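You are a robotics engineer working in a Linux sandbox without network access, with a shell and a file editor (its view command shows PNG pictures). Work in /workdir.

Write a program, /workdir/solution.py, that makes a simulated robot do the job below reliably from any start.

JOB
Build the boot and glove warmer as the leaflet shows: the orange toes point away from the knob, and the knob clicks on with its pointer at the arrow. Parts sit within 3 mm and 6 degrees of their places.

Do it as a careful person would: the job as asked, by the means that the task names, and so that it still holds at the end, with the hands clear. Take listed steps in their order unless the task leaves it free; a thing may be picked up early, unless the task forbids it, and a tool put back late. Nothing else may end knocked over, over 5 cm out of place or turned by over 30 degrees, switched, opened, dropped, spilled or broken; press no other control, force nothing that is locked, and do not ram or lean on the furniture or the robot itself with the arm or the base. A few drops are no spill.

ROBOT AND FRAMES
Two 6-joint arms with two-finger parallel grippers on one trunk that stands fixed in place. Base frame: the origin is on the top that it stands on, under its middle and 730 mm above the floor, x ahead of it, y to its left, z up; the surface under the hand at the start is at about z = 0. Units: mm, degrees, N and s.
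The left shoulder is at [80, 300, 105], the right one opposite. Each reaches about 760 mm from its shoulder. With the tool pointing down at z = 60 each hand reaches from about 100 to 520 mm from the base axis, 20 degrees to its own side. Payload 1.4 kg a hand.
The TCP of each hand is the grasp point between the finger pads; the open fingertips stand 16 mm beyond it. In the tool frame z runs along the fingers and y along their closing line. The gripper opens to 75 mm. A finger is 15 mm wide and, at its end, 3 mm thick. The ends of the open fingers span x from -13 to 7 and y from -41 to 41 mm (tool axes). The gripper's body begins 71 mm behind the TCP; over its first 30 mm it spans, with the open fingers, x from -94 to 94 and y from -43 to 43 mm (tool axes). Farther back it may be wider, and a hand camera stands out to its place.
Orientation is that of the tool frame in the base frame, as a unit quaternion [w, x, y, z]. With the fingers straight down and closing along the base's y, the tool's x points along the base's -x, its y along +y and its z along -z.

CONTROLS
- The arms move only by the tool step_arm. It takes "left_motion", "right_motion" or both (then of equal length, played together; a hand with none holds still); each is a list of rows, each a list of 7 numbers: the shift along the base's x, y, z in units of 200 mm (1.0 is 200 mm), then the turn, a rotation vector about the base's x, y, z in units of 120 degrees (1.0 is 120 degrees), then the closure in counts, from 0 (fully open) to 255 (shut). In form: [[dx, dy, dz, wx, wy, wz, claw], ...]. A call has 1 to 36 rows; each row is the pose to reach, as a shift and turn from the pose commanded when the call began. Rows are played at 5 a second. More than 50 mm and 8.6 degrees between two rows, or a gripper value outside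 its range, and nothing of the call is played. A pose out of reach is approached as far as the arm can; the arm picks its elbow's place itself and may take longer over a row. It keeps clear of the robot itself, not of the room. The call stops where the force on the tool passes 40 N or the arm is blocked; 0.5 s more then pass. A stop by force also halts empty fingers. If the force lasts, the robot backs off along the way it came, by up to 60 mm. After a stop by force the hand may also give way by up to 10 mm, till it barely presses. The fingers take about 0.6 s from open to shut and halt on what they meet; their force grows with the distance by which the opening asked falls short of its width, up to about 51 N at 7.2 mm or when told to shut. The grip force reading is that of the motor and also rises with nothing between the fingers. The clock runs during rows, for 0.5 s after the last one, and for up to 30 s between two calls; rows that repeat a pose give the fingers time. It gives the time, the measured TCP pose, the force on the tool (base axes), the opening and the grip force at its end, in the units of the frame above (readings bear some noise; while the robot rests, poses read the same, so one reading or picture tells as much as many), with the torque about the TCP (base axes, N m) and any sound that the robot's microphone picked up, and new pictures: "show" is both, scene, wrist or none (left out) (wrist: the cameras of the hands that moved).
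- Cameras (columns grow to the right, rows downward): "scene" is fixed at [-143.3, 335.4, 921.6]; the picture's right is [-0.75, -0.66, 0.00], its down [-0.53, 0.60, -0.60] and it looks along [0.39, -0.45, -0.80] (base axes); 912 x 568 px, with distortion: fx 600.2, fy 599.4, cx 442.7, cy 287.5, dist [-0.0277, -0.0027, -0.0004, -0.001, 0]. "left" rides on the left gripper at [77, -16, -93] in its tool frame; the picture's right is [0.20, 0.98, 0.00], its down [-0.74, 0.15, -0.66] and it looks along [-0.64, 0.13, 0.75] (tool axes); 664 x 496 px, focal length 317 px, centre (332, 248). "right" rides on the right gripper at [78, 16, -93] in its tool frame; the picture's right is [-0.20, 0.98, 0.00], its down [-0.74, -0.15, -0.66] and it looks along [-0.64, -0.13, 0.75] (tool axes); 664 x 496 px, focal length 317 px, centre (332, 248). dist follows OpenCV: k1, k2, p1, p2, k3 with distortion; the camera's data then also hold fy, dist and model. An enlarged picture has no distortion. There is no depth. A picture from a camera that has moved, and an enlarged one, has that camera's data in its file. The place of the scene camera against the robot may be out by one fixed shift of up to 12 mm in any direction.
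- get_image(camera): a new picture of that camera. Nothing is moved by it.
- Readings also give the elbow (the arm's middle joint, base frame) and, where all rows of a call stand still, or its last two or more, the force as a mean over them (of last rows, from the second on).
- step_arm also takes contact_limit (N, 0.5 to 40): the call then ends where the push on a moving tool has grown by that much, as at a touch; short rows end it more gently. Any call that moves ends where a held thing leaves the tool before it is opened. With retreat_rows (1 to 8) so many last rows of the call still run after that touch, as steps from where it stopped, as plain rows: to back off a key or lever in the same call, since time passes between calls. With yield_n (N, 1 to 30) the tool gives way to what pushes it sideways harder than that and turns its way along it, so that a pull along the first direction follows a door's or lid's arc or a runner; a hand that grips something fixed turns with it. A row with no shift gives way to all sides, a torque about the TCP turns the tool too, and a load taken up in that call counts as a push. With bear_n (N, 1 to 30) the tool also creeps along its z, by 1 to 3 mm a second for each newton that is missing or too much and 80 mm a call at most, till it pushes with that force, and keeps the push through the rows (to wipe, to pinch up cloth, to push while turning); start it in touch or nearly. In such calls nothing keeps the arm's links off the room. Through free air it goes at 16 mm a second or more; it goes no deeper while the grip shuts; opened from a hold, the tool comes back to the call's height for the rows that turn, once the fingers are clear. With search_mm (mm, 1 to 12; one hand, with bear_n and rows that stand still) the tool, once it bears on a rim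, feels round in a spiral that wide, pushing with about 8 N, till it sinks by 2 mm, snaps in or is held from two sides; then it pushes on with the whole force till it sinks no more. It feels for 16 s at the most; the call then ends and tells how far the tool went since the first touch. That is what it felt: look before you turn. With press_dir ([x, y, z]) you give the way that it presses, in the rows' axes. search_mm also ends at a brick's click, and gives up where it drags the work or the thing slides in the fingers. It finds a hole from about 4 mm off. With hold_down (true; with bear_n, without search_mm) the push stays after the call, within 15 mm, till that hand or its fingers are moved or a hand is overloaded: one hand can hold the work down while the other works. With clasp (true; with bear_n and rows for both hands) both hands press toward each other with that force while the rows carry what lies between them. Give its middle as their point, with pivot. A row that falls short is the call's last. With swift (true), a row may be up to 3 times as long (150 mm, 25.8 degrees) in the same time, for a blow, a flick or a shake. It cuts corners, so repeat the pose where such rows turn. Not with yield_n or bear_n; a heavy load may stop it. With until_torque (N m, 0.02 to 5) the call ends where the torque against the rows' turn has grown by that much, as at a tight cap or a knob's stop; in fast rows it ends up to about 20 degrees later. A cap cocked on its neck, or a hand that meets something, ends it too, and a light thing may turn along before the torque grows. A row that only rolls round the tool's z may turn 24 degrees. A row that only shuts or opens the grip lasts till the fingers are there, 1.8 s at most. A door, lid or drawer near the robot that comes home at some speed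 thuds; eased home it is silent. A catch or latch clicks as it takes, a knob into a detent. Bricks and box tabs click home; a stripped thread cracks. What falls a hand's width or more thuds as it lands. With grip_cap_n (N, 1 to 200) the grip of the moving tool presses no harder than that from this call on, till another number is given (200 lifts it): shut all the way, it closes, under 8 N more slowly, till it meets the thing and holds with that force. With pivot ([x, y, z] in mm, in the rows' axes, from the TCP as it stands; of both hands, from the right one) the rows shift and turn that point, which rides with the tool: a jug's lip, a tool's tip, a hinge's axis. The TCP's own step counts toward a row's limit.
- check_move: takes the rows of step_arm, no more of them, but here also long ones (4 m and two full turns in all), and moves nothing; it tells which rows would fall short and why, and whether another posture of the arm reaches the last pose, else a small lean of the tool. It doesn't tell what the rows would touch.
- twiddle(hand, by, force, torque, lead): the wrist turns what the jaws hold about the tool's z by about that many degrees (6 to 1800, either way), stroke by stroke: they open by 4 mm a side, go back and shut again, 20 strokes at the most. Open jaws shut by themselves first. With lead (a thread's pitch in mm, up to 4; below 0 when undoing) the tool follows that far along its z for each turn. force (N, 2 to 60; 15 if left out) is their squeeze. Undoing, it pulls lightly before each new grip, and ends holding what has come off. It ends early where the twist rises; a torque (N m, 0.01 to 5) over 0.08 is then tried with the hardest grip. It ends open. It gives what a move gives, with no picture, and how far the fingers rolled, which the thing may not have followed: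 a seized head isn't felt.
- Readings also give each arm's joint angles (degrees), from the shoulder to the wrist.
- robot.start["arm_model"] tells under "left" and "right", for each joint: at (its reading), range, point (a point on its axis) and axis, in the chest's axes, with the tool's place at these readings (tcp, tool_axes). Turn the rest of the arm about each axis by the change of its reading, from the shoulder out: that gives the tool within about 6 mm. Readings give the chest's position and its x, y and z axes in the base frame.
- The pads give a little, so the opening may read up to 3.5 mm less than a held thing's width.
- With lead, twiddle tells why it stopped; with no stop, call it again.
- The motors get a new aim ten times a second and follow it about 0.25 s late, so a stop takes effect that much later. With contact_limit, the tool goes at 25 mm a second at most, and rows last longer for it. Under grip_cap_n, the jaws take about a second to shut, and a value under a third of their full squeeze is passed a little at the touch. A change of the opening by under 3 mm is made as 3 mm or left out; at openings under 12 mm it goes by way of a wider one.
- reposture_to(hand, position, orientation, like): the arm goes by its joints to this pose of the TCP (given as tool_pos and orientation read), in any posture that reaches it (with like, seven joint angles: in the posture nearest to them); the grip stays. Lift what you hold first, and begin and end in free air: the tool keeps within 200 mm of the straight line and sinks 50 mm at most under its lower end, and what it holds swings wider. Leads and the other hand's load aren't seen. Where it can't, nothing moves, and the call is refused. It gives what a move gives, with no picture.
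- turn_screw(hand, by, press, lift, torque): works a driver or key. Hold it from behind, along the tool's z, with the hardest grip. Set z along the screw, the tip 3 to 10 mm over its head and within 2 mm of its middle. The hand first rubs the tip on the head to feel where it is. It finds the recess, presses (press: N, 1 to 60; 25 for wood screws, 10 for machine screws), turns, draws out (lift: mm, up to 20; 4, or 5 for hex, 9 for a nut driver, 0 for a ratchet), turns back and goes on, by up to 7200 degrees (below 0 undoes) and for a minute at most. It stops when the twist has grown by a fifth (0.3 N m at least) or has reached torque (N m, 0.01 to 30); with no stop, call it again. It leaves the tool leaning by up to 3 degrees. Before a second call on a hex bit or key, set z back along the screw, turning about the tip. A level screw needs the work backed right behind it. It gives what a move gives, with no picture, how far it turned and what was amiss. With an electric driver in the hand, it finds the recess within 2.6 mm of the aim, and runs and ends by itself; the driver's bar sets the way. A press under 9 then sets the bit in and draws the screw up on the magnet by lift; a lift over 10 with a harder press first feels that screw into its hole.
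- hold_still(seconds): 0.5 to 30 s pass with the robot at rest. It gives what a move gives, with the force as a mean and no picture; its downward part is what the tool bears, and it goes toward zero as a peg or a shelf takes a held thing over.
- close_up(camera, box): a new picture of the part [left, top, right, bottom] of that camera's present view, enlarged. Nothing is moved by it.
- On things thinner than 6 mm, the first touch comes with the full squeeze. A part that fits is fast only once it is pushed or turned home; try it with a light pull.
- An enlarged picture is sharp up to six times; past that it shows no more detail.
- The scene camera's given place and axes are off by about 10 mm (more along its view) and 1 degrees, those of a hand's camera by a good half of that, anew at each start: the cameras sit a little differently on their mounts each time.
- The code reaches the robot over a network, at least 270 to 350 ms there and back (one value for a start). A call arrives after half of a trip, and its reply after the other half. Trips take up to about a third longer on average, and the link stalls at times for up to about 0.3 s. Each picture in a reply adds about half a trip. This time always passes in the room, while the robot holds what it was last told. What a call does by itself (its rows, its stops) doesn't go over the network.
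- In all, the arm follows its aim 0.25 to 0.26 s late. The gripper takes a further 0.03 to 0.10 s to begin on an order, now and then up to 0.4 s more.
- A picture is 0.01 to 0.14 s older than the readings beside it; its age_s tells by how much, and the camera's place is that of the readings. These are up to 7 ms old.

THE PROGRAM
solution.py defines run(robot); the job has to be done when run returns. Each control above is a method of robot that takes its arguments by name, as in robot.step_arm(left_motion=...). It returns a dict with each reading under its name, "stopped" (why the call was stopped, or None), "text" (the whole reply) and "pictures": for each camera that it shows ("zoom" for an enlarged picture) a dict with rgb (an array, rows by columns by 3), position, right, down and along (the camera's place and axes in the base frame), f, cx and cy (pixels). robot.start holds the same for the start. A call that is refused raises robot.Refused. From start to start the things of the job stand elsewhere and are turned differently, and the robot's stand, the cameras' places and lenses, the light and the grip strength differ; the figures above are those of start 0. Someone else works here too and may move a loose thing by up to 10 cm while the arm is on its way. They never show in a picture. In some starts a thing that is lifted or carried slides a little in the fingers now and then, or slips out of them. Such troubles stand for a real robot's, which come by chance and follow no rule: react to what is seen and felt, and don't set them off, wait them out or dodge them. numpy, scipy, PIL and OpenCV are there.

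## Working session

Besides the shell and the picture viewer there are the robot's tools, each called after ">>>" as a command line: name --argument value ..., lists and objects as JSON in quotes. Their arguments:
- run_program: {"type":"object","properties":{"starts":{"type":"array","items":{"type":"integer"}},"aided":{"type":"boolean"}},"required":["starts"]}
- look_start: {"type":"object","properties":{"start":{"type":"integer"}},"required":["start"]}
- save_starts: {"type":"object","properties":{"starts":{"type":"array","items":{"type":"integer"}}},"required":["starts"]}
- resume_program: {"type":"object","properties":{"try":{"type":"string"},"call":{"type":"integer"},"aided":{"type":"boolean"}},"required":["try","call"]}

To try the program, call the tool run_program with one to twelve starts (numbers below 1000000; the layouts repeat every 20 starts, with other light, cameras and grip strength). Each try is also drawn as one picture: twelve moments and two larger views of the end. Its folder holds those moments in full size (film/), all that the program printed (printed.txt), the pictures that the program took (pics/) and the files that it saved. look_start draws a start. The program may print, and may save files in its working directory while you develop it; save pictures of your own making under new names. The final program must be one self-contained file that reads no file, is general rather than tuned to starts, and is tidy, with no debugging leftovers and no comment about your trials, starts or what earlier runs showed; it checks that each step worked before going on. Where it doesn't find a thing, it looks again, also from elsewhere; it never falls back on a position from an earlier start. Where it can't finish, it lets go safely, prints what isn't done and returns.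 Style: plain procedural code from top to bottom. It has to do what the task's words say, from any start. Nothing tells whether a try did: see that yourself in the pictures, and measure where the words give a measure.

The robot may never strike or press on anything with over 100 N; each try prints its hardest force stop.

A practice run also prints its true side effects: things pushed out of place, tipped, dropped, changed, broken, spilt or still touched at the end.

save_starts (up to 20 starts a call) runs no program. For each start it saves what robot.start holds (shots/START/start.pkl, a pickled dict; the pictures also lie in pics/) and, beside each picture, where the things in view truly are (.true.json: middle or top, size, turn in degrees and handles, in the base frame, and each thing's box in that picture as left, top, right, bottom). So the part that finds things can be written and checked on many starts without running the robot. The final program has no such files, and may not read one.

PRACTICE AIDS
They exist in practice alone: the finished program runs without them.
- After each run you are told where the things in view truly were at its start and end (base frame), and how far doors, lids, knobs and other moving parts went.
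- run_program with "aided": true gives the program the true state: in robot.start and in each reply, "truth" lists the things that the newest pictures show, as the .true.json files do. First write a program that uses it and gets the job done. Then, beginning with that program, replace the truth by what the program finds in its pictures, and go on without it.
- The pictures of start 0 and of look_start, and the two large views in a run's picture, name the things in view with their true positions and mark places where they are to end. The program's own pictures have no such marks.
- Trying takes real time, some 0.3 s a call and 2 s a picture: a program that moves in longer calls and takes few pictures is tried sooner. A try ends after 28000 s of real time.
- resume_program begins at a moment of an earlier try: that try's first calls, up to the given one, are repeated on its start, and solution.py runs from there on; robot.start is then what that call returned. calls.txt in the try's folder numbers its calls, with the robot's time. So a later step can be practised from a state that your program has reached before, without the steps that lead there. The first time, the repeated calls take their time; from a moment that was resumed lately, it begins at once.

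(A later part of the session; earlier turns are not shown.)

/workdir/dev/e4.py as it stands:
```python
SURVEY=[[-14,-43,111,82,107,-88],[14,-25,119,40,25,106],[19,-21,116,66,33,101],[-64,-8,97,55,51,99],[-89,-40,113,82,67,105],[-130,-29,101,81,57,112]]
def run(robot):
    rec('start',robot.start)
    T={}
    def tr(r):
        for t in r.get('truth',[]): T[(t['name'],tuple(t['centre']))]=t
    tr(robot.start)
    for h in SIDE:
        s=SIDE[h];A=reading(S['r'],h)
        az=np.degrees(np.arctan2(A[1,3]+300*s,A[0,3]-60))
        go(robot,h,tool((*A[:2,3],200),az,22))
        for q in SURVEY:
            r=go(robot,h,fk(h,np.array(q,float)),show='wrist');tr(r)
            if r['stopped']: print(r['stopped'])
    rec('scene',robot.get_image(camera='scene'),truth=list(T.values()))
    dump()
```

>>> run_program --starts '[23,24,27,31,35,38,19,0]' --aided true

```text
start 23: the program ran to its end; ended at 46 s after 15 calls; force stops 0; side effects: none; picture: runs/006_start23/film.png
truly, at the start (base frame, mm): short tube middle [350.0, -448.0, 44.0], turned -160.0 degrees; short tube middle [342.0, -280.0, 44.0], turned -111.0 degrees; short tube middle [340.0, -535.0, 44.0], turned 26.0 degrees; short tube middle [119.0, -566.0, 44.0], turned 6.0 degrees; long tube middle [367.0, -127.0, 59.0], turned -10.0 degrees; boot nozzle middle [35.0, -106.0, 28.0], turned -148.0 degrees; glove nozzle middle [93.0, -22.0, 32.0], turned 91.0 degrees; long tube middle [191.0, -708.0, 59.0], turned -167.0 degrees; boot nozzle middle [103.0, -759.0, 28.0], turned -2.0 degrees; glove nozzle middle [242.0, -554.0, 32.0], turned -132.0 degrees; air filter middle [275.0, -151.0, 36.0], turned -1.0 degrees; timer knob middle [281.0, -669.0, 9.0], turned 72.0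 degrees; work glove box middle [350.0, 245.0, 40.0], turned -92.0 degrees; leaflet middle [545.0, -276.0, 133.0], turned -91.0 degrees; warmer base middle [205.0, -350.0, 39.0], turned -90.0 degrees; filter rest middle [275.0, -151.0, 9.0], turned -1.0 degrees
truly, at the end (base frame, mm): short tube middle [350.0, -448.0, 44.0], turned -160.0 degrees; short tube middle [342.0, -280.0, 44.0], turned -111.0 degrees; short tube middle [340.0, -535.0, 44.0], turned 26.0 degrees; short tube middle [119.0, -566.0, 44.0], turned 6.0 degrees; long tube middle [367.0, -127.0, 59.0], turned -10.0 degrees; boot nozzle middle [35.0, -106.0, 28.0], turned -148.0 degrees; glove nozzle middle [93.0, -22.0, 32.0], turned 91.0 degrees; long tube middle [191.0, -708.0, 59.0], turned -167.0 degrees; boot nozzle middle [103.0, -759.0, 28.0], turned -2.0 degrees; glove nozzle middle [242.0, -554.0, 32.0], turned -132.0 degrees; air filter middle [275.0, -151.0, 36.0], turned -1.0 degrees; timer knob middle [281.0, -669.0, 9.0], turned 72.0 degrees; warmer base middle [205.0, -350.0, 39.0], turned -90.0 degrees

start 24: the program ran to its end; ended at 46 s after 15 calls; force stops 0; side effects: none; picture: runs/006_start24/film.png
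truly, at the start (base frame, mm): short tube middle [354.0, 310.0, 44.0], turned -138.0 degrees; short tube middle [91.0, 48.0, 44.0], turned 92.0 degrees; short tube middle [296.0, -140.0, 44.0], turned 43.0 degrees; short tube middle [80.0, -147.0, 44.0], turned -71.0 degrees; long tube middle [418.0, 174.0, 59.0], turned -75.0 degrees; glove nozzle middle [31.0, 153.0, 32.0], turned -118.0 degrees; long tube middle [156.0, -326.0, 59.0], turned 166.0 degrees; boot nozzle middle [421.0, -141.0, 28.0], turned 57.0 degrees; glove nozzle middle [195.0, -227.0, 32.0], turned -124.0 degrees; air filter middle [205.0, 241.0, 36.0], turned 27.0 degrees; timer knob middle [458.0, 62.0, 9.0], turned 145.0 degrees; filter rest middle [205.0, 241.0, 9.0], turned 27.0 degrees; snow boot box middle [400.0, -545.0, 60.0], turned -88.0 degrees; leaflet middle [628.0, 127.0, 133.0], turned -90.0 degrees; warmer base middle [255.0, 50.0, 39.0], turned -90.0 degrees; work glove box middle [400.0, 645.0, 40.0], turned -92.0 degrees
truly, at the end (base frame, mm): short tube middle [354.0, 310.0, 44.0], turned -138.0 degrees; short tube middle [91.0, 48.0, 44.0], turned 92.0 degrees; short tube middle [80.0, -147.0, 44.0], turned -71.0 degrees; long tube middle [418.0, 174.0, 59.0], turned -75.0 degrees; boot nozzle middle [152.0, 416.0, 28.0], turned 159.0 degrees; glove nozzle middle [31.0, 153.0, 32.0], turned -118.0 degrees; long tube middle [156.0, -326.0, 59.0], turned 166.0 degrees; boot nozzle middle [421.0, -141.0, 28.0], turned 57.0 degrees; glove nozzle middle [195.0, -227.0, 32.0], turned -124.0 degrees; air filter middle [205.0, 241.0, 36.0], turned 27.0 degrees; timer knob middle [458.0, 62.0, 9.0], turned 145.0 degrees

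start 27: the program ran to its end; ended at 46 s after 15 calls; force stops 0; side effects: none; picture: runs/006_start27/film.png
truly, at the start (base frame, mm): short tube middle [401.0, 366.0, 44.0], turned -60.0 degrees; short tube middle [54.0, 148.0, 44.0], turned -10.0 degrees; short tube middle [330.0, -141.0, 44.0], turned 152.0 degrees; short tube middle [208.0, -102.0, 44.0], turned 124.0 degrees; long tube middle [268.0, 629.0, 59.0], turned 82.0 degrees; boot nozzle middle [191.0, 511.0, 28.0], turned 97.0 degrees; glove nozzle middle [43.0, 473.0, 32.0], turned -108.0 degrees; long tube middle [219.0, 18.0, 59.0], turned 65.0 degrees; boot nozzle middle [194.0, -228.0, 28.0], turned 7.0 degrees; glove nozzle middle [296.0, -71.0, 32.0], turned -84.0 degrees; air filter middle [260.0, 369.0, 36.0], turned -1.0 degrees; timer knob middle [368.0, 25.0, 9.0], turned 128.0 degrees; snow boot box middle [337.0, -401.0, 60.0], turned -95.0 degrees; filter rest middle [260.0, 369.0, 9.0], turned -1.0 degrees; warmer base middle [205.0, 200.0, 39.0], turned -90.0 degrees; leaflet middle [513.0, 76.0, 133.0], turned -93.0 degrees
truly, at the end (base frame, mm): short tube middle [401.0, 366.0, 44.0], turned -60.0 degrees; short tube middle [54.0, 148.0, 44.0], turned -10.0 degrees; short tube middle [330.0, -141.0, 44.0], turned 152.0 degrees; short tube middle [208.0, -102.0, 44.0], turned 124.0 degrees; long tube middle [268.0, 629.0, 59.0], turned 82.0 degrees; boot nozzle middle [191.0, 511.0, 28.0], turned 97.0 degrees; glove nozzle middle [43.0, 473.0, 32.0], turned -108.0 degrees; long tube middle [219.0, 18.0, 59.0], turned 65.0 degrees; boot nozzle middle [194.0, -228.0, 28.0], turned 7.0 degrees; glove nozzle middle [296.0, -71.0, 32.0], turned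 -84.0 degrees; air filter middle [260.0, 369.0, 36.0], turned -1.0 degrees; timer knob middle [368.0, 25.0, 9.0], turned 128.0 degrees; filter rest middle [260.0, 369.0, 9.0], turned -1.0 degrees; snow boot box middle [337.0, -401.0, 60.0], turned -95.0 degrees

start 31: the program ran to its end; ended at 46 s after 15 calls; force stops 0; side effects: none; picture: runs/006_start31/film.png
truly, at the start (base frame, mm): short tube middle [335.0, -19.0, 44.0], turned 106.0 degrees; short tube middle [-22.0, -195.0, 44.0], turned -70.0 degrees; short tube middle [384.0, -310.0, 44.0], turned 138.0 degrees; short tube middle [407.0, -672.0, 44.0], turned 113.0 degrees; long tube middle [373.0, -211.0, 59.0], turned 60.0 degrees; boot nozzle middle [84.0, -104.0, 28.0], turned -131.0 degrees; glove nozzle middle [222.0, -22.0, 32.0], turned 11.0 degrees; long tube middle [372.0, -506.0, 59.0], turned -160.0 degrees; boot nozzle middle [3.0, -431.0, 28.0], turned -60.0 degrees; glove nozzle middle [4.0, -500.0, 32.0], turned 167.0 degrees; air filter middle [211.0, -152.0, 36.0], turned 6.0 degrees; timer knob middle [213.0, -633.0, 9.0], turned 170.0 degrees; work glove box middle [350.0, 245.0, 40.0], turned -92.0 degrees; leaflet middle [563.0, -373.0, 133.0], turned -94.0 degrees; warmer base middle [205.0, -350.0, 39.0], turned -90.0 degrees; flower pot middle [630.0, 270.0, 60.0], turned -90.0 degrees
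truly, at the end (base frame, mm): short tube middle [-22.0, -195.0, 44.0], turned -70.0 degrees; short tube middle [384.0, -310.0, 44.0], turned 138.0 degrees; short tube middle [407.0, -672.0, 44.0], turned 113.0 degrees; long tube middle [373.0, -211.0, 59.0], turned 60.0 degrees; boot nozzle middle [84.0, -104.0, 28.0], turned -131.0 degrees; glove nozzle middle [222.0, -22.0, 32.0], turned 11.0 degrees; long tube middle [372.0, -506.0, 59.0], turned -160.0 degrees; boot nozzle middle [3.0, -431.0, 28.0], turned -60.0 degrees; glove nozzle middle [4.0, -500.0, 32.0], turned 167.0 degrees; timer knob middle [213.0, -633.0, 9.0], turned 170.0 degrees; warmer base middle [205.0, -350.0, 39.0], turned -90.0 degrees

start 35: the program ran to its end; ended at 45 s after 15 calls; force stops 0; side effects: none; picture: runs/006_start35/film.png
truly, at the start (base frame, mm): short tube middle [459.0, 318.0, 44.0], turned 152.0 degrees; short tube middle [390.0, 529.0, 44.0], turned 45.0 degrees; short tube middle [400.0, -233.0, 44.0], turned 110.0 degrees; short tube middle [480.0, 55.0, 44.0], turned 178.0 degrees; long tube middle [425.0, 191.0, 59.0], turned 23.0 degrees; boot nozzle middle [127.0, 528.0, 28.0], turned 67.0 degrees; glove nozzle middle [235.0, 566.0, 32.0], turned 171.0 degrees; long tube middle [191.0, 16.0, 59.0], turned 144.0 degrees; boot nozzle middle [258.0, -214.0, 28.0], turned -118.0 degrees; glove nozzle middle [226.0, -118.0, 32.0], turned 16.0 degrees; air filter middle [197.0, 391.0, 36.0], turned -20.0 degrees; timer knob middle [372.0, 55.0, 9.0], turned -164.0 degrees; warmer base middle [255.0, 200.0, 39.0], turned -90.0 degrees; snow boot box middle [401.0, -400.0, 60.0], turned -87.0 degrees; filter rest middle [197.0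, 391.0, 9.0], turned -20.0 degrees; leaflet middle [630.0, 192.0, 133.0], turned -92.0 degrees
truly, at the end (base frame, mm): short tube middle [459.0, 318.0, 44.0], turned 152.0 degrees; short tube middle [390.0, 529.0, 44.0], turned 45.0 degrees; short tube middle [400.0, -233.0, 44.0], turned 110.0 degrees; short tube middle [480.0, 55.0, 44.0], turned 178.0 degrees; long tube middle [425.0, 191.0, 59.0], turned 23.0 degrees; boot nozzle middle [127.0, 528.0, 28.0], turned 67.0 degrees; glove nozzle middle [235.0, 566.0, 32.0], turned 171.0 degrees; long tube middle [191.0, 16.0, 59.0], turned 144.0 degrees; boot nozzle middle [258.0, -214.0, 28.0], turned -118.0 degrees; glove nozzle middle [226.0, -118.0, 32.0], turned 16.0 degrees; air filter middle [197.0, 391.0, 36.0], turned -20.0 degrees; timer knob middle [372.0, 55.0, 9.0], turned -164.0 degrees; filter rest middle [197.0, 391.0, 9.0], turned -20.0 degrees

start 38: the program ran to its end; ended at 45 s after 15 calls; force stops 0; side effects: none; picture: runs/006_start38/film.png
truly, at the start (base frame, mm): short tube middle [191.0, 149.0, 44.0], turned -44.0 degrees; short tube middle [414.0, 31.0, 44.0], turned 165.0 degrees; short tube middle [158.0, -561.0, 44.0], turned -65.0 degrees; short tube middle [113.0, -676.0, 44.0], turned -85.0 degrees; long tube middle [208.0, 6.0, 59.0], turned 164.0 degrees; boot nozzle middle [107.0, 92.0, 28.0], turned -23.0 degrees; glove nozzle middle [325.0, -104.0, 32.0], turned 150.0 degrees; long tube middle [12.0, -432.0, 59.0], turned 142.0 degrees; boot nozzle middle [336.0, -352.0, 28.0], turned -170.0 degrees; glove nozzle middle [165.0, -433.0, 32.0], turned 13.0 degrees; air filter middle [51.0, -109.0, 36.0], turned 4.0 degrees; timer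 knob middle [340.0, -538.0, 9.0], turned 84.0 degrees; work glove box middle [350.0, 345.0, 40.0], turned -92.0 degrees; leaflet middle [506.0, -374.0, 133.0], turned -89.0 degrees; warmer base middle [205.0, -250.0, 39.0], turned -90.0 degrees; flower pot middle [630.0, 370.0, 60.0], turned -90.0 degrees
truly, at the end (base frame, mm): short tube middle [191.0, 149.0, 44.0], turned -44.0 degrees; short tube middle [414.0, 31.0, 44.0], turned 165.0 degrees; short tube middle [158.0, -561.0, 44.0], turned -65.0 degrees; short tube middle [113.0, -676.0, 44.0], turned -85.0 degrees; boot nozzle middle [107.0, 92.0, 28.0], turned -23.0 degrees; glove nozzle middle [325.0, -104.0, 32.0], turned 150.0 degrees; long tube middle [12.0, -432.0, 59.0], turned 142.0 degrees; boot nozzle middle [336.0, -352.0, 28.0], turned -170.0 degrees; glove nozzle middle [165.0, -433.0, 32.0], turned 13.0 degrees; air filter middle [51.0, -109.0, 36.0], turned 4.0 degrees; timer knob middle [340.0, -538.0, 9.0], turned 84.0 degrees; warmer base middle [205.0, -250.0, 39.0], turned -90.0 degrees

start 19: the program ran to its end; ended at 45 s after 15 calls; force stops 0; side effects: none; picture: runs/006_start19/film.png
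truly, at the start (base frame, mm): short tube middle [404.0, 286.0, 44.0], turned -89.0 degrees; short tube middle [125.0, 105.0, 44.0], turned 65.0 degrees; short tube middle [195.0, -365.0, 44.0], turned 56.0 degrees; short tube middle [163.0, -206.0, 44.0], turned -45.0 degrees; long tube middle [397.0, 147.0, 59.0], turned 102.0 degrees; boot nozzle middle [0.0, 152.0, 28.0], turned -127.0 degrees; glove nozzle middle [453.0, 377.0, 32.0], turned 148.0 degrees; long tube middle [415.0, 77.0, 59.0], turned -97.0 degrees; boot nozzle middle [433.0, -262.0, 28.0], turned 11.0 degrees; glove nozzle middle [393.0, 2.0, 32.0], turned -160.0 degrees; air filter middle [226.0, 212.0, 36.0], turned 4.0 degrees; timer knob middle [307.0, -296.0, 9.0], turned 99.0 degrees; filter rest middle [226.0, 212.0, 9.0], turned 4.0 degrees; snow boot box middle [400.0, -595.0, 60.0], turned -88.0 degrees; work glove box middle [400.0, 595.0, 40.0], turned -92.0 degrees; leaflet middle [612.0, -39.0, 133.0], turned -82.0 degrees
truly, at the end (base frame, mm): short tube middle [404.0, 286.0, 44.0], turned -89.0 degrees; short tube middle [125.0, 105.0, 44.0], turned 65.0 degrees; short tube middle [195.0, -365.0, 44.0], turned 56.0 degrees; short tube middle [163.0, -206.0, 44.0], turned -45.0 degrees; long tube middle [397.0, 147.0, 59.0], turned 102.0 degrees; boot nozzle middle [0.0, 152.0, 28.0], turned -127.0 degrees; boot nozzle middle [433.0, -262.0, 28.0], turned 11.0 degrees; glove nozzle middle [393.0, 2.0, 32.0], turned -160.0 degrees; air filter middle [226.0, 212.0, 36.0], turned 4.0 degrees; timer knob middle [307.0, -296.0, 9.0], turned 99.0 degrees; snow boot box middle [400.0, -595.0, 60.0], turned -88.0 degrees

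start 0: the program ran to its end; ended at 49 s after 15 calls; force stops 0; side effects: none; picture: runs/006_start0/film.png
truly, at the start (base frame, mm): short tube middle [159.0, 9.0, 44.0], turned 46.0 degrees; short tube middle [425.0, -105.0, 44.0], turned -100.0 degrees; short tube middle [232.0, -528.0, 44.0], turned -67.0 degrees; short tube middle [267.0, -423.0, 44.0], turned -81.0 degrees; long tube middle [149.0, 214.0, 59.0], turned -169.0 degrees; boot nozzle middle [40.0, 112.0, 28.0], turned -9.0 degrees; glove nozzle middle [228.0, 117.0, 32.0], turned -14.0 degrees; long tube middle [472.0, -568.0, 59.0], turned 45.0 degrees; boot nozzle middle [146.0, -458.0, 28.0], turned -113.0 degrees; glove nozzle middle [415.0, -452.0, 32.0], turned -16.0 degrees; air filter middle [312.0, 27.0, 36.0], turned 5.0 degrees; timer knob middle [385.0, -527.0, 9.0], turned -1.0 degrees; work glove box middle [400.0, 395.0, 40.0], turned -92.0 degrees; snow boot box middle [400.0, -795.0, 60.0], turned -88.0 degrees; filter rest middle [312.0, 27.0, 9.0], turned 5.0 degrees; flower pot middle [680.0, 420.0, 60.0], turned -90.0 degrees
truly, at the end (base frame, mm): short tube middle [159.0, 9.0, 44.0], turned 46.0 degrees; short tube middle [425.0, -105.0, 44.0], turned -100.0 degrees; short tube middle [232.0, -528.0, 44.0], turned -67.0 degrees; short tube middle [267.0, -423.0, 44.0], turned -81.0 degrees; long tube middle [149.0, 214.0, 59.0], turned -169.0 degrees; boot nozzle middle [40.0, 112.0, 28.0], turned -9.0 degrees; glove nozzle middle [228.0, 117.0, 32.0], turned -14.0 degrees; long tube middle [472.0, -568.0, 59.0], turned 45.0 degrees; boot nozzle middle [146.0, -458.0, 28.0], turned -113.0 degrees; glove nozzle middle [415.0, -452.0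, 32.0], turned -16.0 degrees; air filter middle [312.0, 27.0, 36.0], turned 5.0 degrees; timer knob middle [385.0, -527.0, 9.0], turned -1.0 degrees
```

```bash
cd /workdir
python3 - <<'E'
import cv2,numpy as np,pickle
L=pickle.load(open('runs/006_start38/log.pkl','rb'))
ims=[cv2.resize(d['pictures'][kw['h']]['rgb'][...,::-1],None,fx=.6,fy=.6,interpolation=cv2.INTER_AREA) for k,d,kw in L if k=='go' and d['pictures']]
cv2.imwrite('/workdir/tmp/w.png',np.vstack([np.hstack(ims[i:i+4]) for i in (0,4,8)]))
E
```

```text
(no output)
```

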